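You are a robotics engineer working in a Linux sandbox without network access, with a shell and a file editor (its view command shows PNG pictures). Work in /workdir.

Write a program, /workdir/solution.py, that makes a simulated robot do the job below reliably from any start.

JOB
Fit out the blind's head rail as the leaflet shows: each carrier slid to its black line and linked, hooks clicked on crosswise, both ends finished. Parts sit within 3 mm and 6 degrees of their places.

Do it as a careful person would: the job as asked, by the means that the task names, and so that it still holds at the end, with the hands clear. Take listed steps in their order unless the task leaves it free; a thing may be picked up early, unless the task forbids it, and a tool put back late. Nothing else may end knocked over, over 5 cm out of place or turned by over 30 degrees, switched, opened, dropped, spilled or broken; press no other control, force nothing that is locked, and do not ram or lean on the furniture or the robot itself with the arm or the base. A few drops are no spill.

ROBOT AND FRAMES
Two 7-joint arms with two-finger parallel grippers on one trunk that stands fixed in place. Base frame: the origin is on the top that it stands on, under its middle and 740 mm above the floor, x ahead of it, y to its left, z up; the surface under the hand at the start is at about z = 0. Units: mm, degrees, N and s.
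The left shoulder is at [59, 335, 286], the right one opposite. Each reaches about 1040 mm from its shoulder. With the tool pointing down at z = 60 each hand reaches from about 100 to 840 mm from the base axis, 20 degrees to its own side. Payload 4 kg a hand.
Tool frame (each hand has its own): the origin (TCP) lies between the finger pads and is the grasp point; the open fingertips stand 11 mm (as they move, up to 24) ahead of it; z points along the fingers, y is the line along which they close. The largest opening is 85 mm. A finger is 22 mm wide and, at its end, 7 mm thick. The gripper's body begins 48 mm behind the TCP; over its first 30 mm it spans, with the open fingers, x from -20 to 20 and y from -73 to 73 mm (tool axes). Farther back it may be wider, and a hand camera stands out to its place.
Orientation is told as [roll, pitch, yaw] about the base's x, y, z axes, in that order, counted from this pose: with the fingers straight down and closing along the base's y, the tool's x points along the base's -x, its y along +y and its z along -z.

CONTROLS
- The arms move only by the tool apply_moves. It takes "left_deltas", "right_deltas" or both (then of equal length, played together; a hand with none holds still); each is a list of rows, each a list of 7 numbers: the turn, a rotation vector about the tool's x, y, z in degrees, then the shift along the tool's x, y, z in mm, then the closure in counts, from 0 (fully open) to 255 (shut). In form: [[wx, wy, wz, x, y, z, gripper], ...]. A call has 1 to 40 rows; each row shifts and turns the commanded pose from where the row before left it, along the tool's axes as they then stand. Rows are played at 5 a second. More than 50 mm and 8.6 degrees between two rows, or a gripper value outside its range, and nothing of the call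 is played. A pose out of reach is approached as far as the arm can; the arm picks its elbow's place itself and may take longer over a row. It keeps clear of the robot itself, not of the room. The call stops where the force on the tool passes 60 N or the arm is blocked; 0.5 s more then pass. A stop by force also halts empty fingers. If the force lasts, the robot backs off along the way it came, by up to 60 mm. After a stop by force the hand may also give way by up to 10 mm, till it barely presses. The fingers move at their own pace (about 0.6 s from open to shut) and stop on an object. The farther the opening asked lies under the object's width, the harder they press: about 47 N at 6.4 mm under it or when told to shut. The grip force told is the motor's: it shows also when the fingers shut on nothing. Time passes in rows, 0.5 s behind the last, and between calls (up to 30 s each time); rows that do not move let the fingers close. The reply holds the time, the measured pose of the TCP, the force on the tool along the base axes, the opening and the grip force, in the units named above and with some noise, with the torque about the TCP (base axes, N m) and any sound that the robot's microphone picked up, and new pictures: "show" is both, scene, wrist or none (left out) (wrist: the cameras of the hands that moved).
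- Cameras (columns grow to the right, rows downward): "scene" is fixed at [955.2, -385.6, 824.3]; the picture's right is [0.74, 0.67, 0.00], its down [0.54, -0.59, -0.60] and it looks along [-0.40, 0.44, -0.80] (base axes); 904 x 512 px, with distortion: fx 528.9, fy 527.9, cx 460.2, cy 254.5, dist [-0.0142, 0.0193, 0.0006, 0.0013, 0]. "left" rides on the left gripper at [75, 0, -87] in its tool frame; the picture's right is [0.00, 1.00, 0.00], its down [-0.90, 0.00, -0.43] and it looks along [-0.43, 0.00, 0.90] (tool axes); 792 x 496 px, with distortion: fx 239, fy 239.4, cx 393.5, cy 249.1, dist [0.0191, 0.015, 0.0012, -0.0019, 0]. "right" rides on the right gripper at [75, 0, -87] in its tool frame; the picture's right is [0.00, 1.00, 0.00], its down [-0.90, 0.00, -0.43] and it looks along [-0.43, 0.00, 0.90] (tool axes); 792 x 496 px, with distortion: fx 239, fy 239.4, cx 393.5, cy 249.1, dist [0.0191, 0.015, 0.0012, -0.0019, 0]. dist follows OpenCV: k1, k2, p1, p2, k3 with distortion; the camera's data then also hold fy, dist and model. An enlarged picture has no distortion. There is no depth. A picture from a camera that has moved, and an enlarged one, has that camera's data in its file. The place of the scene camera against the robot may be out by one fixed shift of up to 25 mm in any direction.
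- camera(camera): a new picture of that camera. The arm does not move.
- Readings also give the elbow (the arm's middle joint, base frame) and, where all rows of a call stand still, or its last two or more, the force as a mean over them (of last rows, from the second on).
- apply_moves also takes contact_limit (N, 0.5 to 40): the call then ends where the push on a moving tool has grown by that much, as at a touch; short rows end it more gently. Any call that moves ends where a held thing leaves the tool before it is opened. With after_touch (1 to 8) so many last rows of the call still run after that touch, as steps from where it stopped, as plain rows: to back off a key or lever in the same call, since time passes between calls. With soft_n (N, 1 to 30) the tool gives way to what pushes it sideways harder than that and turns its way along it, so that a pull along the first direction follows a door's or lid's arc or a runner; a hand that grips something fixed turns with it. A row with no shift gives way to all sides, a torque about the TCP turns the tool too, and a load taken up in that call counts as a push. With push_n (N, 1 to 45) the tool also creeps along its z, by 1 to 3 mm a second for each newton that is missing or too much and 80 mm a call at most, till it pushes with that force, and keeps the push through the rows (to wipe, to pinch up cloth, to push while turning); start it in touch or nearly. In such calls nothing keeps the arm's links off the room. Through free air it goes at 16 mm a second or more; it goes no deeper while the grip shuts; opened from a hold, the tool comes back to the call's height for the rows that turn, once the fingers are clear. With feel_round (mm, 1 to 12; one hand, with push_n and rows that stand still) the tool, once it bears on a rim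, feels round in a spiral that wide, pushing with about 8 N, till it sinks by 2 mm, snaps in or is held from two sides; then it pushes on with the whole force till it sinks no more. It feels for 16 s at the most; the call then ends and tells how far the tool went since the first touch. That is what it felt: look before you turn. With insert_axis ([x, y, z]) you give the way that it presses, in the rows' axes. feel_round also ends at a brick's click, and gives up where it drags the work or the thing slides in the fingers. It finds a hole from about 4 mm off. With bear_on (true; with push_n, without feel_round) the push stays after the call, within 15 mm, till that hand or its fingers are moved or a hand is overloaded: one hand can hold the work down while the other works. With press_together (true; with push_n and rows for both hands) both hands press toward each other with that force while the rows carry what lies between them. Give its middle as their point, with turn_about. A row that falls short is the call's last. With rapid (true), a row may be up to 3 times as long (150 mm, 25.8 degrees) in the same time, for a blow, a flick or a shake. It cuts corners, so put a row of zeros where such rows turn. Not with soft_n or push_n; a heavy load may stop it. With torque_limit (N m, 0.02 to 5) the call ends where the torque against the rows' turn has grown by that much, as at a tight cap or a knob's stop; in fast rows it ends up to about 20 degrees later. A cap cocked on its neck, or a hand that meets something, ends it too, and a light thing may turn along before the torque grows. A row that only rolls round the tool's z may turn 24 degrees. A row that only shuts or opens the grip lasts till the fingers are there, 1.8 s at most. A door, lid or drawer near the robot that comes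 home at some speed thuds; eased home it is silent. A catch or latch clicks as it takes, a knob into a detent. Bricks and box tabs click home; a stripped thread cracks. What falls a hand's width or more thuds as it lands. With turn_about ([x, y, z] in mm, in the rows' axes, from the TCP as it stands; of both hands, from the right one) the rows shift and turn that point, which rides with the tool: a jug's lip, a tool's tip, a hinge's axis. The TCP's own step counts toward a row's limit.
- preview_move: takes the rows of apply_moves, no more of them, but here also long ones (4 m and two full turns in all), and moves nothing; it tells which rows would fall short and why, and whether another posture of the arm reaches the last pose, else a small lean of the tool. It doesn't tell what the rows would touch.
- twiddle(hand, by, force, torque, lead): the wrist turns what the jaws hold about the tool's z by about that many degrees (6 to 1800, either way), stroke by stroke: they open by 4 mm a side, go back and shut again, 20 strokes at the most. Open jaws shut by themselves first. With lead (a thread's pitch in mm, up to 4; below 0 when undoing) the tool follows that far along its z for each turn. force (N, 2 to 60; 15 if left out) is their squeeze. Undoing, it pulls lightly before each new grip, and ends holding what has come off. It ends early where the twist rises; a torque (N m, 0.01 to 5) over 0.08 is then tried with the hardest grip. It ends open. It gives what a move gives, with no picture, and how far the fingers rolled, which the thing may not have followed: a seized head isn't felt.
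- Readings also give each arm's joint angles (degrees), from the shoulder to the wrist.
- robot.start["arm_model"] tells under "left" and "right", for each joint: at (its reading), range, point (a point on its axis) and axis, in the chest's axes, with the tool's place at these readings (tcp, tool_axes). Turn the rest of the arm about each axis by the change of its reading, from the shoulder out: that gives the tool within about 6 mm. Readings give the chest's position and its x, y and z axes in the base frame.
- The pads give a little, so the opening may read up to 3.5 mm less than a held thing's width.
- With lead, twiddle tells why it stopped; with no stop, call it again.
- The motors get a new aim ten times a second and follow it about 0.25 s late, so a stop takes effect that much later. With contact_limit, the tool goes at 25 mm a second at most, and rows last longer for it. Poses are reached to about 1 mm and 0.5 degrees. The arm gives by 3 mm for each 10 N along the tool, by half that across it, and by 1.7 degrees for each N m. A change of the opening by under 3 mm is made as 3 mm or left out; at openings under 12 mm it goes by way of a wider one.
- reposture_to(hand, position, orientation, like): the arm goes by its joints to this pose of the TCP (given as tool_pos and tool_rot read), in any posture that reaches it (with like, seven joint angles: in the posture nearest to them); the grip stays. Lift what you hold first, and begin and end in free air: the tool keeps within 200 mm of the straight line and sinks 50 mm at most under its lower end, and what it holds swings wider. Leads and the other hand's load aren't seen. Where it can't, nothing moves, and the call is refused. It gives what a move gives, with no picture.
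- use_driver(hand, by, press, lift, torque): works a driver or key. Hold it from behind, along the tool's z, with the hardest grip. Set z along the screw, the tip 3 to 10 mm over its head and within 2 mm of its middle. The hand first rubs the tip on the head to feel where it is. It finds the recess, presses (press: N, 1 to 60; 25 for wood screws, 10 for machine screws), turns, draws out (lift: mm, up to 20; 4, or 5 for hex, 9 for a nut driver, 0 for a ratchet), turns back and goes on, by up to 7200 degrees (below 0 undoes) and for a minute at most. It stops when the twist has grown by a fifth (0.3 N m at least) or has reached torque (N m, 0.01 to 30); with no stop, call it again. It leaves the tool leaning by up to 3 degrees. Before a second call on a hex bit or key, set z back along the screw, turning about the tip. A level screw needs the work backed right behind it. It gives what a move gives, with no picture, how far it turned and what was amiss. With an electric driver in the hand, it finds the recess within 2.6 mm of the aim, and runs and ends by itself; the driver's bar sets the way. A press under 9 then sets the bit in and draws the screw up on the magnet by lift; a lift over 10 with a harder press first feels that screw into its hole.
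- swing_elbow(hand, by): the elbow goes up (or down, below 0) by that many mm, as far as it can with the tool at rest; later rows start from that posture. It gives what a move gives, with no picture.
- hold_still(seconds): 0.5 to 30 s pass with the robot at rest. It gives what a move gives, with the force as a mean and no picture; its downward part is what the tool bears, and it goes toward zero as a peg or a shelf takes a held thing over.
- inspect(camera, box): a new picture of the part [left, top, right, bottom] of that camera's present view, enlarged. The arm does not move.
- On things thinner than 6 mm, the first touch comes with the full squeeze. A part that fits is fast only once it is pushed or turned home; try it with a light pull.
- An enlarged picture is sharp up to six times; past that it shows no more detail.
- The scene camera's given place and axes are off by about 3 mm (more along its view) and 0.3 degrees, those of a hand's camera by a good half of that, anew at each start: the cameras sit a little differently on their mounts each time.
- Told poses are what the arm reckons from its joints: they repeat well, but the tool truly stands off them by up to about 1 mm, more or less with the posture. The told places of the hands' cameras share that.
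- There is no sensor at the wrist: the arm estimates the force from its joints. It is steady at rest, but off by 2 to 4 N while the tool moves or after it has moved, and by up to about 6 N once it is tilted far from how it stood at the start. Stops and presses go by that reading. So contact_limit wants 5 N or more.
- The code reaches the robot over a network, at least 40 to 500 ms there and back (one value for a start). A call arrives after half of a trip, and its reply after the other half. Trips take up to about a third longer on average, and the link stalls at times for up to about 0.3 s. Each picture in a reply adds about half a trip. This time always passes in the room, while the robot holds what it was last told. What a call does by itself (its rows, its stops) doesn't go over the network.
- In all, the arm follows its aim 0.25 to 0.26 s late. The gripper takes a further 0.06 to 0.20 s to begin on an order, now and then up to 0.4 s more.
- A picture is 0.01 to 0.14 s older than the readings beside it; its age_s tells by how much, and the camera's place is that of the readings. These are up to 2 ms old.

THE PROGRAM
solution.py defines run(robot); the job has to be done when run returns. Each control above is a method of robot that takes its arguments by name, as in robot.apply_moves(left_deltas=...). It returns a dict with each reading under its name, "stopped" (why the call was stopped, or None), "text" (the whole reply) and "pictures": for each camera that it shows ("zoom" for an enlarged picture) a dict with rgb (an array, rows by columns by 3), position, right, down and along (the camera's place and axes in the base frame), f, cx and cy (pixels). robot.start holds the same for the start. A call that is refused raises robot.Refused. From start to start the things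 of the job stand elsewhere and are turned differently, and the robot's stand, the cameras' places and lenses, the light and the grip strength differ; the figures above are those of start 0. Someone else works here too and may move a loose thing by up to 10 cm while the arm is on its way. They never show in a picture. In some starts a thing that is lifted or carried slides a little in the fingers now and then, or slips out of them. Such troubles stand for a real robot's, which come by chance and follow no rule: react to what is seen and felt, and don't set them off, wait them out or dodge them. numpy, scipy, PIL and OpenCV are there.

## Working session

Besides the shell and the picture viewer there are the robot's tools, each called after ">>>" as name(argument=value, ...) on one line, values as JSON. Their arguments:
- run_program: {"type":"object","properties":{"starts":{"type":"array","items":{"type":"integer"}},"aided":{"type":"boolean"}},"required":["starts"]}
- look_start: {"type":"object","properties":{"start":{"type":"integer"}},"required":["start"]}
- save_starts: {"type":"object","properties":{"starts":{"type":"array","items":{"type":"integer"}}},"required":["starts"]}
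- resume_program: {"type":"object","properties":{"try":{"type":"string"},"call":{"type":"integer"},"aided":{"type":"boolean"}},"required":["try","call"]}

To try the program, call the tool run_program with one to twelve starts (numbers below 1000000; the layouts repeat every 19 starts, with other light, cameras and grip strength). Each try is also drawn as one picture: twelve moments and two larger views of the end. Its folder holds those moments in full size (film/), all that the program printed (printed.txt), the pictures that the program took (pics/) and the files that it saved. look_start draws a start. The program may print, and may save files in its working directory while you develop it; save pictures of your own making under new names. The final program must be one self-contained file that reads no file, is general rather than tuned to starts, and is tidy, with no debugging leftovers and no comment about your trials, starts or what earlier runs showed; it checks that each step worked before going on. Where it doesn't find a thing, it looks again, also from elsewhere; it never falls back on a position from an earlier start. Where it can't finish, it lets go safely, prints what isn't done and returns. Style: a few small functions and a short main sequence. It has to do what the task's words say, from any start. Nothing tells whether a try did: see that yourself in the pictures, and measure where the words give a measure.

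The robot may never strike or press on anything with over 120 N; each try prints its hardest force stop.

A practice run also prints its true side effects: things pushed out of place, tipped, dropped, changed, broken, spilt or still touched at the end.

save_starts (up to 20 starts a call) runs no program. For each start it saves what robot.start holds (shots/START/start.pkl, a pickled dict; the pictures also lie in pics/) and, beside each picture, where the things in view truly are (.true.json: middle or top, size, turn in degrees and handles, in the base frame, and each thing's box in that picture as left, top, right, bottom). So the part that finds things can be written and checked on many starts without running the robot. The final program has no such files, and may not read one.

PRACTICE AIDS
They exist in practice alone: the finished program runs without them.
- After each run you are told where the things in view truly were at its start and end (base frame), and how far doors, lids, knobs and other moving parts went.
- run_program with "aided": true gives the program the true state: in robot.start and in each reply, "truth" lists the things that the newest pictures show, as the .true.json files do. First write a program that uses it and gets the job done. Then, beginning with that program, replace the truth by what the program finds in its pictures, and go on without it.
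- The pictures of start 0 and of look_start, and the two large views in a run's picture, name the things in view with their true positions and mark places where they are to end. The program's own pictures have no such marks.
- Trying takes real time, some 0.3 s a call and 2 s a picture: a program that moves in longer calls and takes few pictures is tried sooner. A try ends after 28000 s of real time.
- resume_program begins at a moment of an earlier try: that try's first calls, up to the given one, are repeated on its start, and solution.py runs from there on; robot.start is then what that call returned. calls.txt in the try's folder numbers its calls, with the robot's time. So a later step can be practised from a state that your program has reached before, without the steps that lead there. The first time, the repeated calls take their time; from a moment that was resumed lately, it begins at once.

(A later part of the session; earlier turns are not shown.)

```bash
cd /workdir && cat src/d_scene.py src/e_arm.py src/f_bench.py
```

```text
# ---------------------------------------------------------------- finding things

CELL, BOARD, LEVEL = 2.5, 8., (20, 20, .01, .01, .01, 10)
GRID = np.dstack(np.meshgrid(np.arange(50, 920, CELL), np.arange(-720, 720, CELL), indexing='ij'))


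def colours(view):
    """Masks of the colours of the job, judged against the green of the table."""
    red, green, blue = np.log(cv2.GaussianBlur(view.rgb, (0, 0), 1.2) + np.float32(8)).transpose(2, 0, 1)
    tints = np.dstack([red - blue, green - (red + blue) / 2, green])
    some = tints[::5, ::5].reshape(-1, 3)
    table = np.array([np.percentile(np.r_[some[abs(some[:, 1] - .14) < .05, 0], .1], 20), .13, 4.8])
    for _ in range(4):
        table = np.median(np.vstack([table, some[(abs(some - table) < [.15, .05, .7]).all(1)]]), 0)
    warm, leafy, bright = (tints - table).transpose(2, 0, 1)
    hue = leafy - np.interp(warm, (.2, .35, .5, .7, 1), (-.075, -.03, 0, .02, .04))
    beige = hue > np.median(np.r_[hue[(warm > .3) & (abs(hue) < .05) & (bright > 0)], np.full(9000, -.02)]) + .022
    plain = (leafy < -.065) & (leafy > -.35) & (warm > -.4) & (warm < np.where(bright < -1, .7, .2))
    masks = dict(table=(abs(warm) < .14) & (abs(leafy) < .06) & (bright > -1), plain=plain, white=plain & (bright > 0),
                 grey=plain & (abs(bright + .2) < .5), black=plain & (bright < -.4), blue=warm < -.45,
                 red=(leafy < -.35) & (warm > .6), yellow=(leafy > .14) & (warm > .6),
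                 wood=(warm > .25) & (leafy > -.1) & ~beige, beige=beige & (warm > .15) & (leafy < .14))
    return {name: cv2.morphologyEx(np.uint8(mask), cv2.MORPH_OPEN, np.ones((3, 3))) for name, mask in masks.items()}


def chart(views, masks, z):
    """A map at a height: the share of the views in which each cell lies in the view's mask."""
    found = seen = 0
    for view, mask in zip(views, masks):
        uv = np.float32(view.project(np.insert(GRID, 2, z, axis=2)))
        found = found + cv2.remap(np.float32(mask), uv, None, cv2.INTER_NEAREST)
        seen = seen + cv2.remap(np.ones(mask.shape, np.float32), uv, None, cv2.INTER_NEAREST)
    return found / np.maximum(seen, 1)


def patches(mask, least):
    """The places of the cells in each patch of a map that covers at least so many square mm, largest first."""
    _, labels, stats, _ = cv2.connectedComponentsWithStats(np.uint8(mask))
    areas = stats[1:, cv2.CC_STAT_AREA] * CELL ** 2
    return [np.float32(GRID[labels == i + 1]) for i in np.argsort(-areas) if areas[i] > least]


def placings(image, fields):
    """A few clearly different level poses whose weighted fields gather the most of a map."""
    x, y = np.meshgrid(*[np.arange(-240, 241, 2 * CELL)] * 2, indexing='ij')
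    pattern = np.float32(sum(weight * ((x0 <= x) & (x <= x1) & (y0 <= abs(y)) & (abs(y) <= y1))
                             for x0, x1, y0, y1, weight in fields))
    image, results = cv2.blur(np.float32(image), (2, 2))[::2, ::2], []
    for heading in np.arange(0, 360, 1.5):
        turned = cv2.warpAffine(pattern, cv2.getRotationMatrix2D((48, 48), heading, 1), pattern.shape)
        sums = cv2.filter2D(image, -1, turned, borderType=cv2.BORDER_CONSTANT)
        results.append((sums.max(), shift(*GRID[::2, ::2].reshape(-1, 2)[sums.argmax()]) @ turn(heading * Z)))
    poses = [T for _, T in sorted(results, key=lambda r: -r[0])]
    return [T for i, T in enumerate(poses[:80]) if all(any(mismatch(T, U) > (30, 5)) for U in poses[:i])][:5]


def silhouette(view, things, margin):
    """The pixels that placed shapes cover, with a margin in mm."""
    mask = np.zeros(view.rgb.shape[:2], np.uint8)
    for shape, T in things:
        rim = int(1 + 2 * margin * min(view.pixels_per_mm(moved(T, shape.middle)), 10))
        for solid in shape.solids:
            outline = cv2.convexHull(np.int32(np.clip(view.project(moved(T, solid)), -9999, 9999)))
            cv2.polylines(cv2.fillConvexPoly(mask, outline, 1), [outline], True, 1, rim)
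    return mask


def identify(shape, poses, views, spans, grain, reaches, breadth):
    """Fits of a part, each a pose and a score: the likeliest of the poses are also tried at a tilt."""
    poses = search(shape, poses, views, spans, 2.)[:breadth]
    tilts = [turn(a * X + b * Y + c * Z) for a, b, c in itertools.product((-16, 0, 16), (-16, 0, 16), (-7, 7))]
    for T in list(poses):
        middle = shift(*moved(T, shape.middle))
        poses += search(shape, [middle @ tilt @ inv(middle) @ T for tilt in tilts], views, (6, 6, 6), grain)[:1]
    return [fit(shape, T, views, reaches) for T in poses]


def find_rail(views, whites, greens, former):
    """Two white lips with a block at one end, amid the green; its former poses are tried too."""
    fields = [(-215, 215, 10, 20, 1), (-215, -181, 0, 10, 1), (-215, 215, 25, 35, -.5),
              (-235, -218, 0, 20, -1), (218, 235, 10, 20, -1)]
    guesses = [[T @ turn(a * Z) @ shift(-LENGTH / 2) for a in (-1, 0, 1, 179, 180, 181)]
               for T in placings(chart(views, whites, 26) - chart(views, greens, 26), fields)[:2]]
    return best(locate(RAIL, poses, views, (24, 24, 0), 1.5, 4, reaches=(4, 3, 2, 1.4), slack=LEVEL)
                for poses in guesses + [[T] for T in former])


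def find_leaflet(views, plains, greens, former):
    """A wide colourless field with a straight front edge; its former poses are tried too."""
    fields = [(-100, 0, 0, 210, .3), (3, 15, 0, 225, -2), (-30, 0, 213, 240, -2)]
    poses = placings(chart(views, plains, 0) - chart(views, greens, 0), fields)
    return best(fit(LEAFLET, T, views, (12, 8, 5, 3), LEVEL) for T in poses + former)


def find_table(views, greens):
    """A map of how far each cell lies inside the table's edge."""
    cells = np.vstack(patches(cv2.erode(np.uint8(chart(views, greens, 0) > .7), np.ones((5, 5))), 6000))
    outline = np.int32((cv2.convexHull(cells) - GRID[0, 0])[..., ::-1] / CELL)
    inside = cv2.fillConvexPoly(np.zeros(GRID.shape[:2], np.uint8), outline, 1)
    return CELL * cv2.distanceTransform(cv2.dilate(inside, np.ones((3, 3))), cv2.DIST_L2, 5)


def find_boards(views, woods, table):
    """The placed shapes of the boards that lie on the table."""
    cells = cv2.erode(np.uint8((chart(views, woods, BOARD) > .6) & (table > 3)), np.ones((2, 2)))
    outlines = map(cv2.minAreaRect, patches(cv2.morphologyEx(cells, cv2.MORPH_CLOSE, np.ones((9, 9))), 8000))
    return [(Shape([box(-a / 2 - 2, a / 2 + 2, -b / 2 - 2, b / 2 + 2, -9, BOARD)], step=4), shift(*at) @ turn(yaw * Z))
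            for at, (a, b), yaw in outlines]


# ---------------------------------------------------------------- the arms

DOWN, CRUISE, ALOFT, PARKED = pose(axes=np.diag([-1., 1, -1])), 112., 335., np.array([310., 630, 230])
OPENINGS, COUNTS = (0, 4.4, 15.2, 28.4, 45.2, 58.4, 72.4, 85.2), (255, 240, 210, 170, 120, 80, 40, 0)


class Trouble(Exception):
    """A step did not work out."""


class OutOfReach(Trouble):
    """An arm fell short of a pose."""


def require(condition, otherwise):
    if not condition:
        raise Trouble(otherwise)


def upright_tool(at, yaw=0.):
    return shift(*at) @ turn(yaw * Z) @ DOWN


class Arm:
    """One arm with its gripper and camera.

    T is the measured tool pose, aim the commanded one, and grasp the tool's pose in the axes of its load."""

    def __init__(self, robot, side):
        self.robot, self.side, self.sign = robot, side, 1 if side == 'left' else -1
        self.counts, self.snapped = 0, False
        self.read(robot.start)
        self.aim, self.load, self.grasp, self.calibrated = self.T, None, None, False
        self.lens = robot.start['pictures'][side]
        axes = Rotation.from_matrix(np.c_[self.lens['right'], self.lens['down'], self.lens['along']]).as_matrix()
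        self.mount = inv(self.T) @ pose(self.lens['position'], axes)
        model = robot.start['arm_model'][side]
        joints = np.array(model['point']) + robot.start['chest position']
        self.shoulder = joints[1]
        self.upper, self.fore = norm(joints[3] - joints[1]), norm(joints[5] - joints[3])
        self.length = norm(np.array(model['tcp']) - model['point'][5])

    def read(self, reply):
        axes = Rotation.from_euler('xyz', reply[self.side + '_tool_rot'], degrees=True).as_matrix()
        self.T = pose(reply[self.side + '_tool_pos'], axes) @ DOWN
        self.force, self.elbow = np.array(reply[self.side + '_contact_force']), reply[self.side + '_elbow']
        self.width, self.joints = reply[self.side + '_width'], reply[self.side + '_joint angles']
        self.snapped |= 'snap' in reply['text']

    @property
    def held(self):
        """The placed shape of the load."""
        return self.load.part.kind.shape, self.T @ inv(self.grasp)

    def links(self, T, swing=0.):
        """Elbow and wrist, from the shoulder, for tool poses with the elbow up, or swung left by some radians."""
        wrist = T[..., :3, 3] - self.length * T[..., :3, 2] - self.shoulder
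        reach, ahead = norm(wrist)[..., None], unit(wrist)
        cos = np.clip((reach ** 2 + self.upper ** 2 - self.fore ** 2) / (2 * reach * self.upper), -1, 1)
        out = np.cos(swing) * unit(Z - ahead * ahead[..., 2:]) + np.sin(swing) * unit(np.cross(Z, ahead))
        return self.upper * (cos * ahead + np.sqrt(1 - cos ** 2) * out), wrist

    def posture(self, T):
        """The wrist's distance from the shoulder, its bend, and its twist (0 with the camera outward)."""
        elbow, wrist = self.links(T)
        x, y, z = np.moveaxis(np.einsum('...ij,...i->...j', T[..., :3, :3], unit(wrist - elbow)), -1, 0)
        return norm(wrist), np.degrees(np.arccos(np.clip(z, -1, 1))), np.degrees(np.arctan2(-y, x))

    def room(self, T):
        """How far hand and wrist stay, seen from above, from the other arm where it is parked."""
        base = abs(self.shoulder[:2])
        ends = np.array([T[..., :2, 3], T[..., :2, 3] - self.length * T[..., :2, 2]]) * [1, -self.sign] - base
        other = PARKED[:2] - base
        return norm(ends - np.clip(ends @ other / (other @ other), 0, 1)[..., None] * other).min(0)

    def strain(self, T):
        """How near tool poses come to the arm's limits; infinite beyond them."""
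        (reach, bend, twist), room = self.posture(T), self.room(T)
        excess = [(reach - 660) / 40, (420 - reach) / 60, (45 - bend) / 12, (bend - 95) / 12, (280 - room) / 30]
        allowed = (280 < reach) & (reach < 720) & (15 < bend) & (bend < 110) & (abs(twist) < 158) & (room > 180)
        return np.where(allowed, (np.maximum(excess, 0) ** 2).sum(0) + (twist / 135) ** 4, np.inf)

    def route(self, goal, height):
        """Poses that lead up to a height and round the shoulder, without overtwisting, to above a goal."""
        ends, way = [], []
        for T in (self.aim, goal):
            T = shift(z=max(height - T[2, 3], 0)) @ T
            x, y, z = T[:3, 3] - self.shoulder
            ends.append(np.r_[np.arctan2(y, x), np.hypot(x, y), z, self.posture(T)[2], T[:3, 2]])
        ends[0][3] += 360 * round((self.sign * self.joints[6] - ends[0][3]) / 360)
        distance, degrees = norm((goal - self.aim)[:3, 3]), abs(ends[1][3] - ends[0][3])
        for share in np.linspace(0, 1, 2 + int(max(distance / 80, degrees / 25, mismatch(self.aim, goal)[1] / 25))):
            bearing, radius, z, twist, *axis = ends[0] + share * (ends[1] - ends[0])
            axis = unit(axis - Z * np.sin(share * np.pi) * norm(ends[1][4:] - ends[0][4:]))
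            x = unit(np.cross(Y, axis))
            at = self.shoulder + [radius * np.cos(bearing), radius * np.sin(bearing), z]
            T = pose(at, np.c_[x, np.cross(axis, x), axis])
            wrist = self.links(T)[1]
            T[:3, 3] += unit(wrist) * np.clip(norm(wrist), 280, 722) - wrist
            way.append(T @ turn((twist - self.posture(T)[2]) * Z))
        return way

    def rows(self, way, step=45.):
        """Rows that lead from the commanded pose through the poses of a way, and then stand still."""
        rows, last = [], self.aim
        for goal in way:
            count = int(np.ceil(max(norm((goal - last)[:3, 3]) / step, norm(turn_between(last, goal)) / 8.4) - 1e-4))
            stages = [last] + [blend(last, goal, (i + 1) / count) for i in range(count)]
            rows += [[*map(float, np.r_[turn_between(A, B), (inv(A) @ B)[:3, 3]]), self.counts]
                     for A, B in zip(stages, stages[1:])]
            last = goal
        return rows + [[0] * 6 + [self.counts]]

    def move(self, *way, step=45., **options):
        """Goes through the poses; returns why it was stopped, or None."""
        rows, stopped, short = self.rows(way, step), None, False
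        while rows and not stopped and not short:
            reply = self.robot.apply_moves(**{self.side + '_deltas': rows[:40]}, **options)
            rows, stopped, short = rows[40:], reply['stopped'], 'out of reach' in reply['text']
            self.read(reply)
        free = all(mismatch(way[-1], self.T) < 1.5) and norm(self.force) < 7
        self.aim = self.T if stopped or short else blend(way[-1], self.T, .25 * free)
        if self.load and self.width < 1:
            self.load = None
            self.set_fingers(10)
            raise Trouble(f'the {self.side} hand lost its part')
        return stopped

    def go(self, *way, **options):
        """Goes through poses in free air, and makes sure that it got there."""
        stopped = self.move(*way, **options)
        off = mismatch(way[-1], self.T)
        self.aim = blend(self.aim, self.T, .8 * any(off >= 1.5))
        require(not stopped, f'the {self.side} arm was {stopped}')
        if any(off > (8, 5)):
            raise OutOfReach(f'the {self.side} arm fell short')

    def unwind(self):
        """Rises, and goes by its joints to a plain posture high over the table."""
        self.move(self.route(self.aim, ALOFT)[0])
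        at = [590, 220 * self.sign, ALOFT]
        self.read(self.robot.reposture_to(hand=self.side, position=at, orientation=[0, 0, 180],
                                          like=[10, 30, 0, 60, 0, 90, 0]))
        self.aim = self.T

    def lift_elbow(self):
        """Swings the elbow back up if it has sunk, for the arm's room is reckoned with it up."""
        sag = self.shoulder[2] + self.links(self.T)[0][2] - self.elbow[2]
        if sag > 65:
            self.read(self.robot.swing_elbow(hand=self.side, by=min(float(sag), 200)))

    def touch(self, goal, limit=8):
        """Goes slowly toward a pose, as far as it can without pressing; returns how far it stays off."""
        if self.move(goal, contact_limit=limit) and mismatch(goal, self.T)[0] > 2:
            self.move(goal, contact_limit=limit + 3)
        return mismatch(goal, self.T)[0]

    def creep(self, *way):
        for goal in way:
            require(self.touch(goal, 10) < 3.5, f'the {self.side} hand met something')

    def set_fingers(self, opening):
        self.counts = int(round(np.interp(opening, OPENINGS, COUNTS)))
        self.read(self.robot.apply_moves(**{self.side + '_deltas': self.rows([])}))

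    def photo(self, points, zoom=6.):
        """An enlarged view that just holds the points."""
        p = moved(inv(self.T @ self.mount), np.reshape(points, (-1, 3)))
        uv = p[:, :2] / np.maximum(p[:, 2:], 1) * self.lens['f'] + [self.lens['cx'], self.lens['cy']]
        size = np.array(self.lens['rgb'].shape[1::-1], float)
        half = size / 2 * np.clip((np.ptp(uv, axis=0) / size).max(), 1 / zoom, .95)
        mid = np.clip((uv.min(0) + uv.max(0)) / 2, half, size - half)
        corners = [int(v) for v in np.r_[mid - half, mid + half]]
        picture = self.robot.inspect(camera=self.side, box=corners)['pictures']['zoom']
        return View(picture, self.T @ self.mount).behind([(hand(round(self.width), False), self.T)])

    def calibrate(self):
        """Finds where the camera truly sits, from a picture of the finger pads."""
        self.set_fingers(50)
        shape = pads(50.3)
        view = self.photo(moved(self.T, box(-11, 11, -36, 36, -25, 30)))
        view.pose, view.blockers = self.mount, []
        T, score = locate(shape, [shift(*(k * self.mount[:3, 2])) for k in range(-8, 9, 2)], [view], (6, 6, 0), .3, 9,
                          reaches=(1.2, .7, .4, .3), slack=(5, 5, 5, .01, .01, .01))
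        if score > .6:
            self.mount, self.calibrated = inv(T) @ self.mount, True


# ---------------------------------------------------------------- what lies where

class Part:
    """A loose part: its kind, its pose and the arms that have seen it from close by."""

    def __init__(self, kind, T):
        self.kind, self.T, self.seen_by = kind, T, set()

    @property
    def middle(self):
        return moved(self.T, self.kind.shape.middle)


class Bench:
    """All that is known of the work place. fitted holds the pose in the rail of each step's part."""

    def __init__(self, robot):
        self.arms = [Arm(robot, side) for side in ('left', 'right')]
        self.busy, self.unsure, self.setbacks, self.tries = self.arms[1], True, 0, 0
        self.rail = self.leaflet = self.table = None
        self.boards, self.loose, self.failed_grips = [], [], []
        self.fitted, self.missed, self.shifted = {}, set(), set()

    def assembly(self, without=None):
        """The placed shapes of the rail and of the parts in it."""
        parts = [(SEATS[step][0].shape, self.rail @ T) for step, T in self.fitted.items() if step != without]
        return [(RAIL, self.rail)] + parts

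    def whim(self, count):
        """Extra costs that grow with each failed try at a step, so that the next try goes another way."""
        return np.random.default_rng(self.setbacks).random(count) * min(self.tries, 3)

    def others(self, part=None):
        return [(p.kind.shape, p.T) for p in self.loose if p is not part]

    def resting(self, kind, point):
        """Poses of a part that lies at a point, on the table or a board, or on the rail if that is near."""
        on_rail = RAIL.distance(moved(inv(self.rail), [[*point[:2], 20]]))[0] < 20
        return [shift(*point[:2], z) @ T for z in (4, 22, 38)[:1 + 2 * on_rail] for T in kind.lying(15)]

    def sunk(self, shape, T):
        """Whether a placed shape reaches into the table or a board, as no real part can."""
        corners = moved(T, shape.corners)
        depths = [-board.distance(moved(inv(U), corners)).min() for board, U in self.boards]
        return corners[:, 2].min() < -3 or max(depths, default=0) > 6

    def take_stock(self, views):
        """Finds the table, the boards, the leaflet, the rail and the loose parts in views from above."""
        found = [colours(view) for view in views]
        masks = {name: [c[name] for c in found] for name in found[0]}
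        former = [[] if T is None else [T] for T in (self.leaflet, self.rail)]
        leaflet, score = find_leaflet(views, masks['plain'], masks['table'], former[0])
        require(score > .45, 'the leaflet was not found')
        self.leaflet, self.table = leaflet, find_table(views, masks['table'])
        self.boards = find_boards(views, masks['wood'], self.table)
        views = [view.behind([(LEAFLET, self.leaflet)]) for view in views]
        whites = [mask * (1 - silhouette(view, [(LEAFLET, leaflet)], 3)) for view, mask in zip(views, masks['white'])]
        rail, score = find_rail([view.behind(self.assembly()[1:]) for view in views], whites, masks['table'], former[1])
        require(score > .3, 'the rail was not found')
        self.rail, self.loose = rail, []
        for kind in (CARRIER, STOP, LINK, EYE, PLUG, HOOK):
            count = sum(k is kind and step not in self.fitted for step, (k, _) in enumerate(SEATS))
            known = self.assembly() + self.others() + [(LEAFLET, self.leaflet)]
            spots = [mask * (1 - silhouette(view, known, 3)) for view, mask in zip(views, masks[kind.colour])]
            self.loose += self.find_parts(kind, count, views, spots) if count else []

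    def find_parts(self, kind, count, views, masks):
        """Fits a kind's shape to the strongest spots of its colour; returns the best fits."""
        x, y, _ = moved(inv(self.leaflet), np.insert(GRID, 2, 0, axis=2)).transpose(2, 0, 1)
        allowed, results = (self.table > 5) & ((x > -10) | (abs(y) > 280)), []
        for _ in range(count + 4):
            spots = [weight * cv2.GaussianBlur(chart(views, masks, z), (0, 0), kind.shape.radius / 4 / CELL)
                     for z, weight in ((kind.shape.middle[2], 1), (48, .7))]
            spots = np.max(spots, 0) * allowed
            if spots.max() < (.15 if len(results) < count else .3):
                break
            point = np.r_[GRID.reshape(-1, 2)[spots.argmax()], 10]
            allowed &= norm(GRID - point[:2]) > 10
            central = sorted(zip(views, masks), key=lambda pair: -pair[0].off_middle(point))
            near = {tuple(v.eye // 50): v.within(mask) for v, mask in central if v.shows(point[None], 10)[0]}
            near = sorted(near.values(), key=lambda view: norm(view.eye - point))[:3]
            if near:
                poses = self.resting(kind, point)
                T, score = best(identify(kind.shape, poses, near, (14, 14, 6), 2., (4, 3, 2, 1.4), 5))
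                if score > .3:
                    bodies = [silhouette(view, [(kind.shape, T)], 0) for view in views]
                    filled = sum((b & m).sum() for b, m in zip(bodies, masks)) / sum(b.sum() for b in bodies)
                    results.append((T, score * filled))
                    masks = [mask * (1 - silhouette(view, [(kind.shape, T)], 3)) for view, mask in zip(views, masks)]
        return [Part(kind, kind.settled(T)) for T, _ in sorted(results, key=lambda result: -result[1])[:count]]

    def headroom(self, arm, tools, drift=0.):
        """How far an arm stays from the leaflet at tool poses, beyond what is needed.

        The elbow follows the twist of a tilted tool by a share, its drift."""
        T = np.array(tools)
        elbow, wrist = arm.links(T, drift * (np.radians(arm.posture(T)[2]) * norm(T[:, :2, 2]))[:, None])
        bones = arm.shoulder + np.vstack([*np.linspace(elbow / 4, elbow, 6), *np.linspace(elbow, wrist, 6)])
        return min(*(gap(hand(50), tool, LEAFLET, self.leaflet) - 8 for tool in tools),
                   LEAFLET.distance(moved(inv(self.leaflet), bones)).min() - 85 - 35 * drift)

    def spots(self, kind, part=None):
        """Free, level places to set a part down, each with its room, well spread and roomiest first."""
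        points = np.insert(GRID[::8, ::8].reshape(-1, 2), 2, 4, axis=1)
        room = np.minimum(self.table[::8, ::8].ravel() - 35, 110)
        for shape, T in self.boards:
            edge = (abs(moved(inv(T), points)) - shape.corners.max(0))[:, :2].max(1)
            room, points[:, 2] = np.minimum(room, abs(edge) + 15), np.where(edge < 0, BOARD + 4, points[:, 2])
        for shape, T in self.others(part) + [(RAIL, self.rail), (LANE, self.rail)]:
            room = np.minimum(room, shape.distance(moved(inv(T), points)))
        x, y, _ = moved(inv(self.leaflet), points).T
        room = np.minimum(room, np.maximum(x - 30, abs(y) - 260))
        room[np.min([norm(points - arm.shoulder * [1, 1, 0]) for arm in self.arms], 0) > 680] = 0
        spots = []
        while room.max() > kind.shape.radius + 20:
            spots.append((points[room.argmax()] - 4 * Z, room.max()))
            room[norm(points - spots[-1][0]) < 95] = 0
        return spots
```

```bash
cd /workdir && cat src/g_plan.py src/h_moves.py
```

```text
# ---------------------------------------------------------------- choosing grips

SPARE = 9.
Grip = collections.namedtuple('Grip', 'T width cost')
Move = collections.namedtuple('Move', 'cost part arm grip goal final')


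@functools.cache
def grips(kind):
    """The ways to hold a part, as tool poses in its axes; the first two are those that it is fitted with."""
    found = []
    for rank, (axis, width, middle) in enumerate(kind.handles):
        places = [(0, kind.depth, 0)] * (rank == 0)
        for tilt, depth, aside in places + list(itertools.product(range(0, 360, 15), (2.5, 5, 9), (0, -6, 6))):
            z = turn(tilt * axis)[:3, :3] @ (X if axis[2] else -Z)
            T = pose(middle, np.c_[np.cross(axis, z), axis, z]) @ shift(aside, 0, depth - tip_length(width))
            if all(gap(hand(round(width + spare), False), T, kind.shape, np.eye(4)) > .7 for spare in (3, SPARE)):
                cost = .12 * rank + 4 / depth - .15 + abs(aside) / 25 if found else 0
                found += [Grip(T, width, cost), Grip(T @ turn(180 * Z), width, cost)]
    return found


@functools.cache
def extremes(kind):
    """The corners of the hand in the part's axes, for each grip."""
    return np.array([np.insert(moved(g.T, hand(round(g.width)).corners), 3, 1, axis=1) for g in grips(kind)])


def reach_costs(bench, kind, poses, floors):
    """For each arm, pose and grip: the cost of holding the part there, by posture and by room above the floor."""
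    rows, which = np.unique((poses[:, 2] - np.outer(floors, (0, 0, 0, 1))).round(2), axis=0, return_inverse=True)
    lowest = (extremes(kind) @ rows.T).min(1).T[which.ravel()]
    n, g = np.nonzero(lowest > 1.3)
    tools = np.float32(poses)[n] @ np.float32([grip.T for grip in grips(kind)])[g]
    costs = np.full((2, *lowest.shape), np.inf, np.float32)
    for cost, arm in zip(costs, bench.arms):
        cost[n, g] = .6 * arm.strain(tools) + 2 * (1 + tools[:, 2, 2]) ** 2 + .3 * np.maximum(3 - lowest[n, g], 0)
    return costs


def hand_gaps(things, tool, width):
    """How near the open hand comes to each thing on its way in to a tool pose."""
    shape = hand(round(width + SPARE))
    return np.array([min(gap(shape, tool @ shift(z=-back), *thing) for back in (0, 15, 30)) for thing in things])


def crowding(bench, arm, part, tool, width):
    """The cost of the hand's nearness to the other things at a tool pose, and of past failures there."""
    things = bench.others(part) + bench.assembly() + [(shape, shift(z=-1) @ T) for shape, T in bench.boards]
    least = min(hand_gaps(things, tool, width).min(), bench.headroom(arm, [tool]))
    failures = sum(all(mismatch(tool, T) < (12, 10)) for T in bench.failed_grips)
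    return .4 * max(4 - least, 0) + (least < .8) * (12 - 4 * least) + 4 * failures


def plan(bench, parts, goals=()):
    """The first move on the cheapest way of one of the parts to a goal, or without goals to a free place.

    The way may lead over free places, where the part is taken anew, by either arm or by another grip."""
    kind = parts[0].kind
    spots = bench.spots(kind, parts[0] if len(parts) == 1 else None)
    lying, holds, first = kind.lying(30, kind.steady), grips(kind), len(parts) + len(goals)
    poses = np.array([p.T for p in parts] + list(goals) + [shift(*at) @ T for at, _ in spots for T in lying])
    near = np.mean([p.middle for p in parts], 0)
    tolls, floors = np.array([(0, 0)] * first + [(2.5 + norm(at - near) / 600 - room / 110, at[2])
                                                 for at, room in spots for _ in lying], float).T
    costs = reach_costs(bench, kind, poses, floors)
    costs[:, len(parts):first, 2:] = np.inf
    for n, g in itertools.product(range(len(parts), first), (0, 1)):
        if kind in SLIDERS and (poses[n] @ holds[g].T)[:3, 0] @ bench.rail[:3, 0] > 0:
            costs[:, n, g] = np.inf
    grip_costs = np.float32([g.cost for g in holds] + bench.whim(len(holds)))
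    switch = np.array([.8 * (arm is not bench.busy) for arm in bench.arms])
    ends = np.full(len(poses), np.inf, np.float32)
    ends[len(parts):first] = 0
    if not len(goals):
        ends[first:] = tolls[first:] + 1.5 * (poses[first:, 2, 2] < .99)
    checked = set()
    while True:
        values = ends.copy()
        for _ in range(4 if len(goals) else 1):
            onward = (costs + values[:, None]).min(1) + grip_costs
            reached = values.copy()
            values[first:] = np.minimum(values, (costs + onward[:, None]).min((0, 2)) + tolls)[first:]
        totals = costs[:, :len(parts)] + onward[:, None] + switch[:, None, None]
        a, p, g = np.unravel_index(totals.argmin(), totals.shape)
        if np.isinf(totals.min()):
            return None
        n = (costs[a, :, g] + reached).argmin()
        b, h = np.unravel_index((costs[:, n] + onward).argmin(), onward.shape)
        new = {(a, p, g), (a, n, g), *[(b, n, h)] * bool(n >= first and len(goals))} - checked
        if not new:
            return Move(totals.min(), parts[p], bench.arms[a], holds[g], poses[n], n < first)
        checked |= new
        for a, n, g in new:
            arm, tool = bench.arms[a], poses[n] @ holds[g].T
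            if len(parts) <= n < first:
                costs[a, n, g] += max(-bench.headroom(arm, [tool]), 0)
            else:
                costs[a, n, g] += crowding(bench, arm, parts[p], tool, holds[g].width)


# ---------------------------------------------------------------- moving and looking

FLAT = 9, 9, .3, .01, .01, .01


def cruise(bench, arm, goal, height):
    """Goes to a pose by the lowest way, from a height up, that clears the leaflet even if the elbow sinks."""
    def merit(z):
        way = arm.route(goal, z)
        overbent = max(arm.posture(np.array(way))[1].max() - 114, 0)
        return min(bench.headroom(arm, way), bench.headroom(arm, way, .7), 0) - 10 * overbent - z / 20

    arm.go(*arm.route(goal, ALOFT if bench.leaflet is None else max(np.linspace(height, ALOFT, 5), key=merit)))
    arm.lift_elbow()
    arm.go(goal)


def travel(bench, arm, goal):
    """Takes an arm over all things to a pose, once the other has made way; the last way down is slow."""
    if arm is not bench.busy:
        park(bench)
        bench.busy = arm
    height = CRUISE + 32 * bool(arm.load)
    above = shift(z=max(height - goal[2, 3], 0)) @ goal
    if abs(arm.joints[2]) > 75:
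        arm.unwind()
    try:
        cruise(bench, arm, above, height)
    except OutOfReach:
        arm.unwind()
        cruise(bench, arm, above, height)
    if goal[2, 3] < height:
        arm.creep(goal)


def park(bench):
    arm = bench.busy
    travel(bench, arm, upright_tool(PARKED * [1, arm.sign, 1], 180 + 50 * arm.sign))


def easiest(bench, options):
    """Which of the options (arm, tool poses, extra cost) is best to reach."""
    costs = [extra + arm.strain(np.array(tools)).mean() + .2 * max(-bench.headroom(arm, tools), 0)
             + .8 * (arm is not bench.busy) for arm, tools, extra in options]
    require(np.isfinite(min(costs)), 'a place is out of reach')
    return np.argmin(costs + bench.whim(len(costs)) / 2)


def survey(bench):
    """Looks over the whole table; after a setback, from other places."""
    aside = np.random.default_rng(bench.setbacks).uniform(-1, 1, 2) * (15, 60) * bool(bench.setbacks)
    views = []
    for arm in bench.arms:
        for x in (590, 305):
            travel(bench, arm, upright_tool([x + aside[0], (220 + aside[1]) * arm.sign, ALOFT], 180))
            if not arm.calibrated:
                arm.calibrate()
            arm.set_fingers(85.2)
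            views += [arm.photo(box(x - 180, x + 235, y0 * arm.sign, y1 * arm.sign, 0, 0))
                      for y0, y1 in ((80, 560), (-330, 50))]
        arm.unwind()
        require(arm.calibrated, f'the {arm.side} camera did not find its fingers')
    bench.take_stock(views)


def recognise(bench, part, views, thorough):
    """The pose and score of a loose part in close views; if need be, it is tried every way up."""
    shape = part.kind.shape
    tried = functools.partial(identify, shape, views=views, grain=1., reaches=(3, 2, 1.2, .7, .4), breadth=8)

    def likeliest():
        return best((part.kind.settled(T), score * (not bench.sunk(shape, T))) for T, score in results)

    results = [fit(shape, part.T, views), *tried(bench.resting(part.kind, part.middle), spans=(18, 18, 6))]
    results += [fit(shape, shift(z=z) @ best(results)[0], views) for z in (-6, -3, 3, 6)]
    results.append(fit(shape, best(results)[0] @ turn(180 * X, shape.middle), views))
    if thorough and likeliest()[1] < .58:
        turns = Rotation.random(800, random_state=bench.setbacks).as_matrix()
        results += tried([pose(part.middle, R) @ shift(*-shape.middle) for R in turns], spans=(16, 16, 16))
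    return likeliest()


def look_closely(bench, part, taker=None):
    """Finds just how a part and its neighbours lie, from two sides; if it can, with the arm that will take it."""
    pair = [upright_tool([30, 55 * s, 105]) for s in SIDES]
    options = [(arm, [shift(*part.middle) @ turn(yaw * Z) @ turn(lean * Y) @ T for T in pair],
                abs(lean) / 15 + 20 * (taker not in (None, arm)))
               for arm in bench.arms for yaw in range(0, 360, 30) for lean in (0, -20, 20)]
    arm, tools, _ = options[easiest(bench, options)]
    views = []
    for tool in sorted(tools, key=lambda T: mismatch(T, arm.T)[0]):
        travel(bench, arm, tool)
        views.append(arm.photo(part.middle + box(-55, 55, -55, 55, 0, 0)).behind([(RAIL, bench.rail)]))
    T, score = recognise(bench, part, views, True)
    require(score > .42, f'the {part.kind.name} is not where it was')
    part.T = T
    part.seen_by |= {arm, taker}
    for other in bench.loose:
        if other is not part and norm(other.middle - part.middle) < 65:
            T, score = recognise(bench, other, views, False)
            other.T = T if score > .5 and gap(other.kind.shape, T, part.kind.shape, part.T) > -2 else other.T


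def track_rail(bench, view):
    """Sets the rail's pose right by its edges and black lines in a close view; it may have been pushed along."""
    view, slack = view.behind(bench.assembly()[1:]), (20, 20, .01, .01, .01, 1)
    rail, _ = best(fit(RAIL, bench.rail @ shift(y=y), [view], (3, 2, 1.2, .7), slack) for y in range(-12, 13, 4))
    near, far = (locate(RAIL.across(), [rail @ shift(x) for x in np.arange(*span, .5)], [view], (0, 0, 0), .5, 5,
                        reaches=(1, .6), slack=(9, *[.01] * 5)) for span in ((-18, 18), (-58, -18)))
    rail, score = far if far[1] > near[1] + .25 else near
    require(score > .4, 'the lines on the rail do not show')
    rail, score = fit(RAIL, rail, [view], (1.2, .7, .4), slack)
    require(score > .4, 'the rail is not where it was')
    bench.rail = rail


def track_part(bench, view, step, span, slack=(9, .3, .1, .01, .01, .01)):
    """The pose in the rail of a fitted part that is sought so far along it in a close view, or None."""
    shape, view = SEATS[step][0].shape, view.behind(bench.assembly(step))
    poses = [bench.rail @ shift(x) @ bench.fitted[step] for x in np.arange(-span, span, .8)]
    top = shape.points[shape.points[:, 2] > shape.middle[2]]
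    shown = np.array([view.shows(moved(T, top)).mean() for T in poses])
    poses = list(itertools.compress(poses, shown >= .4 * shown.max()))
    T, score = locate(shape, poses, [view], (0, 0, 0), .6, 20, reaches=(1.8, 1.2, .7, .4), slack=slack)
    return inv(bench.rail) @ T if score > .42 else None


def track_load(arm, view):
    """Sets the grasp right; the part may have slid or swung between the pads."""
    (shape, T), axes = arm.held, abs(arm.grasp[:3, :3])
    T, score = fit(shape, T, [view], slack=np.r_[axes @ (.8, .5, .5), axes @ (.3, .5, .3)])
    swung = [arm.T @ shift(z=z) @ turn(a * Y, 20 * Z) @ inv(arm.grasp) for a in range(-24, 25, 6) for z in (0, 4)]
    slid = locate(shape, swung, [view], (8, 8, 0), .7, slack=np.r_[axes @ (5, .5, 5), axes @ (.3, 9, .3)])
    T, score = best([(T, score + .08), slid])
    require(score > .4 and all(mismatch(inv(T) @ arm.T, arm.grasp) < (7, 12)), 'the part sits askew in the fingers')
    arm.grasp = inv(T) @ arm.T
```

```bash
cd /workdir && cat src/i_steps.py
```

```text
# ---------------------------------------------------------------- taking parts

def pick_up(bench, move):
    arm, tool = move.arm, move.part.T @ move.grip.T
    arm.set_fingers(move.grip.width + SPARE)
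    bench.failed_grips.append(tool)
    travel(bench, arm, tool @ shift(z=-30))
    arm.creep(tool)
    close_on(move)
    bench.failed_grips.pop()
    arm.grasp = move.grip.T


def close_on(move):
    arm, width = move.arm, move.grip.width
    arm.set_fingers(0)
    arm.load = move
    if not .5 * width - 1 < arm.width < width + 2.5:
        let_go(arm)
        raise Trouble(f'the {move.part.kind.name} did not come between the fingers')


def let_go(arm):
    """Opens a little and draws the fingers back."""
    arm.set_fingers(min(max(arm.width, arm.load.grip.width) + SPARE, 85))
    arm.load = None
    arm.go(arm.aim @ shift(z=-8), arm.aim @ shift(z=-30), step=12)


def set_down(bench, move, place):
    """Sets the held part on the table or a board."""
    arm, tool = move.arm, place @ move.grip.T
    travel(bench, arm, shift(z=22) @ tool)
    arm.touch(shift(z=-.4) @ tool)
    move.part.T = place
    let_go(arm)


def prepare(bench, parts, goals=()):
    """Plans a move and looks at its part, until the plan rests on a close look."""
    for part in parts:
        part.seen_by.clear()
    while True:
        move = plan(bench, parts, goals)
        if move is None:
            unseen = [part for part in parts if not part.seen_by]
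            require(unseen, f'no way was found to take the {parts[0].kind.name}')
            look_closely(bench, unseen[0])
        elif move.arm in move.part.seen_by:
            return move
        else:
            look_closely(bench, move.part, move.arm)


def in_the_way(bench, move):
    """The loose parts that the hand would run into on a move's way in."""
    others = [part for part in bench.loose if part is not move.part]
    gaps = hand_gaps(bench.others(move.part), move.part.T @ move.grip.T, move.grip.width)
    return [part for part, room in zip(others, gaps) if room < 0]


def fetch(bench, kind, place):
    """Takes a part so that it can be brought to a place in the rail's axes; first clears the way to the rail."""
    for _ in range(10):
        strays = [part for part in bench.loose if gap(LANE, bench.rail, part.kind.shape, part.T) < 0]
        parts = [part for part in strays or bench.loose if part.kind is kind]
        require(parts or strays, f'no {kind.name} was found')
        goals = [bench.rail @ place @ twin for twin in kind.twins]
        move = prepare(bench, parts, goals) if parts and len(strays) < 2 else prepare(bench, strays[:1])
        for blocker in in_the_way(bench, move)[:1]:
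            move = min(move, prepare(bench, [blocker]), key=lambda m: len(in_the_way(bench, m)))
        pick_up(bench, move)
        if move.final:
            move.arm.grasp = inv(bench.rail @ place) @ move.goal @ move.grip.T
            return move.arm
        set_down(bench, move, move.goal)
    raise Trouble(f'the {kind.name} could not be taken')


def hand_over(bench, arm, step, T):
    """Leaves the held part in the rail."""
    bench.loose.remove(arm.load.part)
    bench.fitted[step] = T
    let_go(arm)


# ---------------------------------------------------------------- carriers, stop and plug

MOUTH = box(LENGTH - 74, LENGTH + 40, -30, 30, 15, 45)


def stand_up(bench, arm, x):
    """Stands the load on the table in line with the rail and takes it anew, so that it is truly upright."""
    tool = bench.rail @ shift(x) @ arm.grasp
    arm.touch(tool)
    arm.set_fingers(arm.load.grip.width + SPARE)
    if mismatch(tool, arm.T)[0] > 1:
        arm.creep(shift(z=3) @ tool, tool)
    close_on(arm.load)
    arm.grasp = shift(z=(arm.T - tool)[2, 3]) @ arm.grasp


def look_at_mouth(bench, arm):
    """Finds the rail's open end and the load; returns how well the picture bears out that the load is upright."""
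    view = arm.photo(moved(bench.rail, MOUTH))
    track_rail(bench, view.behind([arm.held]))
    shape, T = arm.held
    T, score = locate(shape, [T], [view.behind(bench.assembly())], (6, 6, 0), .7, slack=FLAT)
    if score > .4:
        arm.grasp = shift(*(inv(T) @ arm.T - arm.grasp)[:2, 3]) @ arm.grasp
    return score


def along(bench, arm):
    """How far along the rail the load is."""
    return (inv(bench.rail) @ arm.T @ inv(arm.grasp))[0, 3]


def guide_in(bench, arm, flush, end, height):
    """Tries the load in the open end, where its nose is flush at some x; goes on unless the rail gives way."""
    arm.creep(bench.rail @ shift(flush + 16, 0, height) @ arm.grasp)
    require(look_at_mouth(bench, arm) > .45 - .02 * bench.tries, 'the part is not upright')
    for goal in (flush - 11, end, end):
        arm.move(bench.rail @ shift(goal, 0, height) @ arm.grasp, contact_limit=14)
        look_at_mouth(bench, arm)
        if not end + 4 <= along(bench, arm) <= flush - 5:
            break
    return along(bench, arm) < end + 4


def slide_in(bench, step):
    """Brings a carrier, the stop or the plug to the rail's open end and guides it in."""
    kind, seat = SEATS[step]
    flush = LENGTH - kind.shape.corners[:, 0].min()
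    arm = fetch(bench, kind, shift(flush + 16))
    travel(bench, arm, bench.rail @ shift(flush + 16, 0, 25) @ arm.grasp)
    track_rail(bench, arm.photo(moved(bench.rail, MOUTH)).behind([arm.held]))
    try:
        for rise in (.6, .3, .9, .6):
            stand_up(bench, arm, flush + 16)
            if guide_in(bench, arm, flush, max(flush - 36, seat[0, 3] + (kind is PLUG)), seat[2, 3] + rise):
                return
            arm.creep(bench.rail @ shift(flush + 16, 0, seat[2, 3] + rise) @ arm.grasp)
        raise Trouble(f'the {kind.name} does not go into the rail')
    finally:
        if arm.load and along(bench, arm) < flush - 2:
            hand_over(bench, arm, step, shift(along(bench, arm), 0, seat[2, 3]))


def find_slider(bench, arm, step):
    """How far along the rail a part in it is; the latest, if missed twice, counts as loose again."""
    for span in (8, 62):
        region = box(-52 - span, 47 + span, -28, 28, 20, 50)
        view = arm.photo(moved(bench.rail @ shift(bench.fitted[step][0, 3]), region))
        track_rail(bench, view)
        T = track_part(bench, view, step, span)
        if T is not None:
            bench.fitted[step][0, 3] = T[0, 3]
            return T[0, 3]
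    if step in bench.missed and step == max(bench.fitted):
        del bench.fitted[step]
    bench.missed ^= {step}
    raise Trouble(f'the {SEATS[step][0].name} is not where it was put')


def push_home(bench, step):
    """Pushes a part along the rail to its place with the shut fingers, a stretch at a time."""
    kind, seat = SEATS[step]
    reach, goal, x = kind.shape.corners[:, 0].max() + 11, seat[0, 3], bench.fitted[step][0, 3]

    def pusher(at, lean, rise=0.):
        tip = shift(at + reach, 0, (6 if kind is PLUG else 22 + abs(lean) / 4) + rise)
        return bench.rail @ tip @ turn(lean * X) @ upright_tool(tip_length(0) * Z)

    options = list(itertools.product(bench.arms, (0, -12, 12)))
    arm, lean = options[easiest(bench, [(a, [pusher(x, b), pusher(goal, b)], abs(b) / 5) for a, b in options])]
    travel(bench, arm, pusher(x + 6, lean, 40))
    arm.set_fingers(0)
    for pushes in range(12):
        x = find_slider(bench, arm, step)
        if (pushes and x < goal + .6 + pushes / 2) if kind is PLUG else x < goal + 1.2:
            break
        end = max(x - 56, goal + 4) if x > goal + 12 else goal - (kind is PLUG)
        if arm.T[2, 3] > pusher(x, lean, 5)[2, 3]:
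            arm.creep(pusher(x + 6, lean, 40), pusher(x + 6, lean))
        arm.move(pusher(x + 6, lean), pusher(end, lean), contact_limit=15)
        x = bench.fitted[step][0, 3] = min(x, end + (inv(bench.rail) @ (arm.T - pusher(end, lean)))[0, 3])
        if kind is PLUG:  # from low down, a hook would hide the last black line
            arm.go(pusher(x + 6, lean), pusher(x + 6, lean, 40))
    arm.go(*(bench.rail @ shift(5, 0, z) @ inv(bench.rail) @ arm.aim for z in (0, 25)))
    require(x < goal + 2.5, f'the {kind.name} is not at its place')


def put_in(bench, step):
    if step not in bench.fitted:
        slide_in(bench, step)
    push_home(bench, step)


def true_up(bench, step, tolerance):
    """Looks at a part once more; if it has crept along the rail, takes it from above and shifts it back."""
    if SEATS[step][0] is PLUG:
        return push_home(bench, step)
    top = max(other for other in bench.fitted if SEATS[other][1][0, 3] == SEATS[step][1][0, 3])
    kind, seat = SEATS[top]
    options = list(itertools.product(bench.arms, grips(kind)[:2]))
    arm, grip = options[easiest(bench, [(a, [bench.rail @ seat @ g.T], 0) for a, g in options])]

    def holder(off, rise=0.):
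        return bench.rail @ shift(off, 0, rise) @ seat @ grip.T

    travel(bench, arm, holder(0, 32))
    arm.set_fingers(grip.width + SPARE)
    for _ in range(3):
        off = find_slider(bench, arm, top) - seat[0, 3]
        if abs(off) < tolerance:
            return
        bench.shifted.add(step)
        arm.creep(holder(off, 32), holder(off))
        arm.set_fingers(0)
        arm.move(holder(0), contact_limit=12)
        bench.fitted[step][0, 3] = bench.fitted[top][0, 3] = seat[0, 3]
        arm.set_fingers(grip.width + SPARE)
        arm.go(holder(0, 32), step=12)


# ---------------------------------------------------------------- links, hooks and eye

def press_home(arm, tool, snaps):
    """Presses straight down from a tool pose: lightly, or ever harder till a snap; returns whether the load is home."""
    aim = shift(z=-1) @ tool
    for _ in range(15 if snaps else 1):
        aim = shift(*arm.force[:2] / 4, -3) @ aim
        if arm.snapped or norm(arm.force) > 52 or arm.move(aim, step=4):
            break
    height = (arm.T - tool)[2, 3]
    arm.move(shift(z=height - .5) @ tool, step=4)
    return arm.snapped if snaps else height < 1.7


def pins(bench, view, step):
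    """Where a link, a hook or the eye has to go; a hook goes to where its carrier truly stands."""
    kind, seat = SEATS[step]
    if kind is not HOOK:
        return seat
    carrier = track_part(bench, view, abs(LINES - seat[0, 3]).argmin(), 8)
    require(carrier is not None, 'a carrier is not at its line')
    return shift(*carrier[:2, 3], seat[2, 3])


def put_on(bench, step):
    """Sets a link, a hook or the eye onto its pins and presses it home."""
    if step in bench.fitted:
        return
    kind, seat = SEATS[step]
    arm = fetch(bench, kind, seat)
    region = moved(bench.rail @ seat, box(-48, 48, -28, 28, -20, 55))
    travel(bench, arm, bench.rail @ seat @ shift(z=32) @ arm.grasp)
    for aside in ((0, 0), (0, 0), (0, 1.3), (0, -1.3), (1.3, 0), (-1.3, 0)):
        view = arm.photo(region)
        track_load(arm, view)
        track_rail(bench, view.behind([arm.held]))
        place = pins(bench, view.behind([arm.held]), step)
        tool, arm.snapped = bench.rail @ shift(*aside) @ place @ arm.grasp, False
        arm.creep(shift(z=17) @ tool)
        if arm.touch(shift(z=1) @ tool) < 3.6 and press_home(arm, tool, kind is not LINK):
            hand_over(bench, arm, step, place.copy())
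            if kind is LINK:
                check_link(bench, arm.photo(region), step)
            return
        arm.go(shift(z=32) @ tool, step=10)
    raise Trouble(f'the {kind.name} does not go onto its pin')


def check_link(bench, view, step):
    """Makes sure that a link stayed on its pins."""
    track_rail(bench, view)
    T = track_part(bench, view, step, 5, (9, 9, .5, 2, 2, 9))
    if T is None or any(mismatch(T, SEATS[step][1]) > (3, 6)):
        del bench.fitted[step]
        raise Trouble('the link did not stay on its pins')


# ---------------------------------------------------------------- the job

def make_safe(bench):
    """Puts back what the hand still holds."""
    if bench.busy.load:
        set_down(bench, bench.busy.load, bench.busy.load.part.T)


def persist(bench, action, step, tries):
    """Does one step, with a new look over the table after each setback; returns whether it worked."""
    for bench.tries in range(tries):
        try:
            if bench.unsure:
                make_safe(bench)
                survey(bench)
                bench.unsure = False
            action(bench, step)
            return True
        except (Trouble, bench.busy.robot.Refused) as trouble:
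            print(f'Part {step + 1} ({SEATS[step][0].name}): {trouble}.')
            bench.setbacks, bench.unsure = bench.setbacks + 1, True
    return False


def check_over(bench, steps):
    """Checks fitted parts, pass after pass till none had to be shifted; returns those that stay in doubt."""
    for tolerance in (1.3, 1.6, 1.9, 2.1, 2.3):
        check, bench.shifted = functools.partial(true_up, tolerance=tolerance), set()
        doubts = {step for step in steps if not persist(bench, check, step, 3)}
        if not bench.shifted:
            break
    return doubts | bench.shifted


def run(robot):
    bench, doubts = Bench(robot), set()
    stages = [(put_in, range(7), [5, 4, 3, 2, 1, 0]), (put_on, range(7, 17), [6, 5, 4, 3, 2, 1, 0, 7, 8, 9, 10])]
    for action, steps, checks in stages:
        if not all(persist(bench, action, step, 9) for step in steps):
            break
        doubts = check_over(bench, checks)
    for action in (make_safe, park):
        with contextlib.suppress(Trouble, robot.Refused):
            action(bench)
    undone = [f'{kind.name} (part {step + 1})' for step, (kind, _) in enumerate(SEATS)
              if step not in bench.fitted or step in doubts]
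    print('Not done or not sure: ' + ', '.join(undone) if undone else 'The head rail is fitted out.')
```

```bash
cd /workdir && ls runs/038_start205 runs/038_start205/pics | head -60; cat runs/038_start205/printed.txt; tail -8 runs/038_start205/log.txt | cut -c1-220; cat runs/038_start205/calls.txt | tail -5; cat rp.py; cat tv.py | head -50
```

```text
runs/038_start205:
calls.txt
film
film.png
log.txt
pics
poses.txt
printed.txt
solution.py
state0.pkl

runs/038_start205/pics:
000_left.json
000_left.png
000_right.json
000_right.png
000_scene.json
000_scene.png
013_zoom.json
013_zoom.png
015_zoom.json
015_zoom.png
016_zoom.json
016_zoom.png
021_zoom.json
021_zoom.png
022_zoom.json
022_zoom.png
033_zoom.json
033_zoom.png
035_zoom.json
035_zoom.png
036_zoom.json
036_zoom.png
041_zoom.json
041_zoom.png
042_zoom.json
042_zoom.png
[24]          fingers 50 50.5 [-0.5  0.9 -0.5]
[25]     fit None 0.84 [ 1.4 -1.  -2.4 -0.   0.   0. ]
[26]          fingers 85.2 85.1 [-0.6  0.9 -0.5]
[29]          r [ 304.7 -219.6  335.3] e [-0.3  0.4  0.3] 0.2 F [-0.2  0.7  0.1] w 85.1 p [450  79  23]  
[30]          r [ 304.8 -219.5  335.3] e [-0.2  0.5  0.3] 0.2 F [-0.2  0.8  0.1] w 85.1 p [450  79  23]  
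[31]          fingers 85.2 85.1 [-0.2  0.7  0. ]
[34]          r [ 304.8 -219.5  335.3] e [-0.1  0.4  0.2] 0.2 F [-0.3  0.7  0.1] w 85.1 p [450  79  23]  
[35] UNWIND
31 60.8 s apply_moves
32 61.0 s inspect
33 61.4 s inspect
34 62.4 s apply_moves
35 65.5 s reposture_to
from off import *
def state(run,n=None):
    fs=sorted(glob.glob(f'runs/{run}/state*.pkl'),key=lambda f:int(f.split('state')[-1][:-4])); fs=[f for f in fs if n is None or int(f.split('state')[-1][:-4])<=n]
    d=pickle.load(open(fs[-1],'rb')); s=int(run.split('start')[1]); r=Rb(); r.start=pickle.load(open(f'shots/{s%19}/start.pkl','rb')); b=Bench(r)
    b.rail,b.leaflet,b.table,b.fitted,b.setbacks=d['rail'],d['leaflet'],np.float32(d['table']),d['fitted'],d['setbacks']
    b.boards=[(Shape(x,step=4),T) for x,T in d['boards']]; b.loose=[Part(KINDS[k],T) for k,T in d['loose']]; b.busy=b.arms[d['busy']]
    for a,x in zip(b.arms,d['arms']): a.__dict__.update(x)
    return b
def surveyed(run,n): return [mkview(x) for x in pickle.load(open(f'runs/{run}/survey{n}.pkl','rb'))['survey']]
def zoom(run,call,arm):
    calls=[int(l.split()[0]) for l in open(f'runs/{run}/calls.txt') if 'inspect' in l]
    files=sorted(glob.glob(f'runs/{run}/pics/*_zoom.json'),key=lambda f:int(os.path.basename(f).split('_')[0]))
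    f=files[calls.index(call)-len(calls)]; j=json.load(open(f)); j['rgb']=np.array(Image.open(f[:-4]+'png').convert('RGB'))
    w=[l.split() for l in open(f'runs/{run}/poses.txt') if l.startswith(f'{call} ')][0]; assert w[1]==arm.side
    arm.width=float(w[2]); arm.T,P=np.array(w[3:],float).reshape(2,4,4)
    return View(j,P).behind([(hand(round(arm.width),False),arm.T)])
from rp import *
def pictures(run):
    calls=[int(l.split()[0]) for l in open(f'runs/{run}/calls.txt') if 'inspect' in l]
    files=sorted(glob.glob(f'runs/{run}/pics/*_zoom.json'),key=lambda f:int(os.path.basename(f).split('_')[0]))
    return list(zip(calls[-len(files):],files))
def raw(f):
    j=json.load(open(f)); j['rgb']=np.array(Image.open(f[:-4]+'png').convert('RGB'))
    return View(j,pose(j['position'],Rotation.from_matrix(np.c_[j['right'],j['down'],j['along']]).as_matrix()))
if __name__=='__main__':
    run=sys.argv[1]; x,y,a=map(float,sys.argv[2:5]); n=int(sys.argv[5])
    r=Rb(); r.start=pickle.load(open(f'shots/0/start.pkl','rb')); b=Bench(r); mount=b.arms[0].mount
    R0=shift(x,y)@turn(a*Z)@shift(-215); b.fitted={i:T.copy() for i,(k,T) in enumerate(SEATS)}
    for call,f in pictures(run)[-n:]:
        v=raw(f); T=v.pose@inv(mount); at=moved(inv(R0),T[:3,3])
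        if at[2]>200: print(call,'high'); continue
        step=min(range(5,17),key=lambda s:abs(SEATS[s][1][0,3]-at[0]) if s!=6 else abs(459-at[0]))
        v=v.behind([(hand({HOOK:15,LINK:22,STOP:28,PLUG:0}.get(SEATS[step][0],10),False),T)]); b.rail=R0
        try: track_rail(b,v); P=track_part(b,v,step,8)
        except Trouble as e: print(call,at,e); continue
        print(call,os.path.basename(f)[:-10],'tool',at.round(),'rail',round((inv(R0)@b.rail)[0,3],1),SEATS[step][0].name,step,None if P is None else round(P[0,3]-SEATS[step][1][0,3],1))
```

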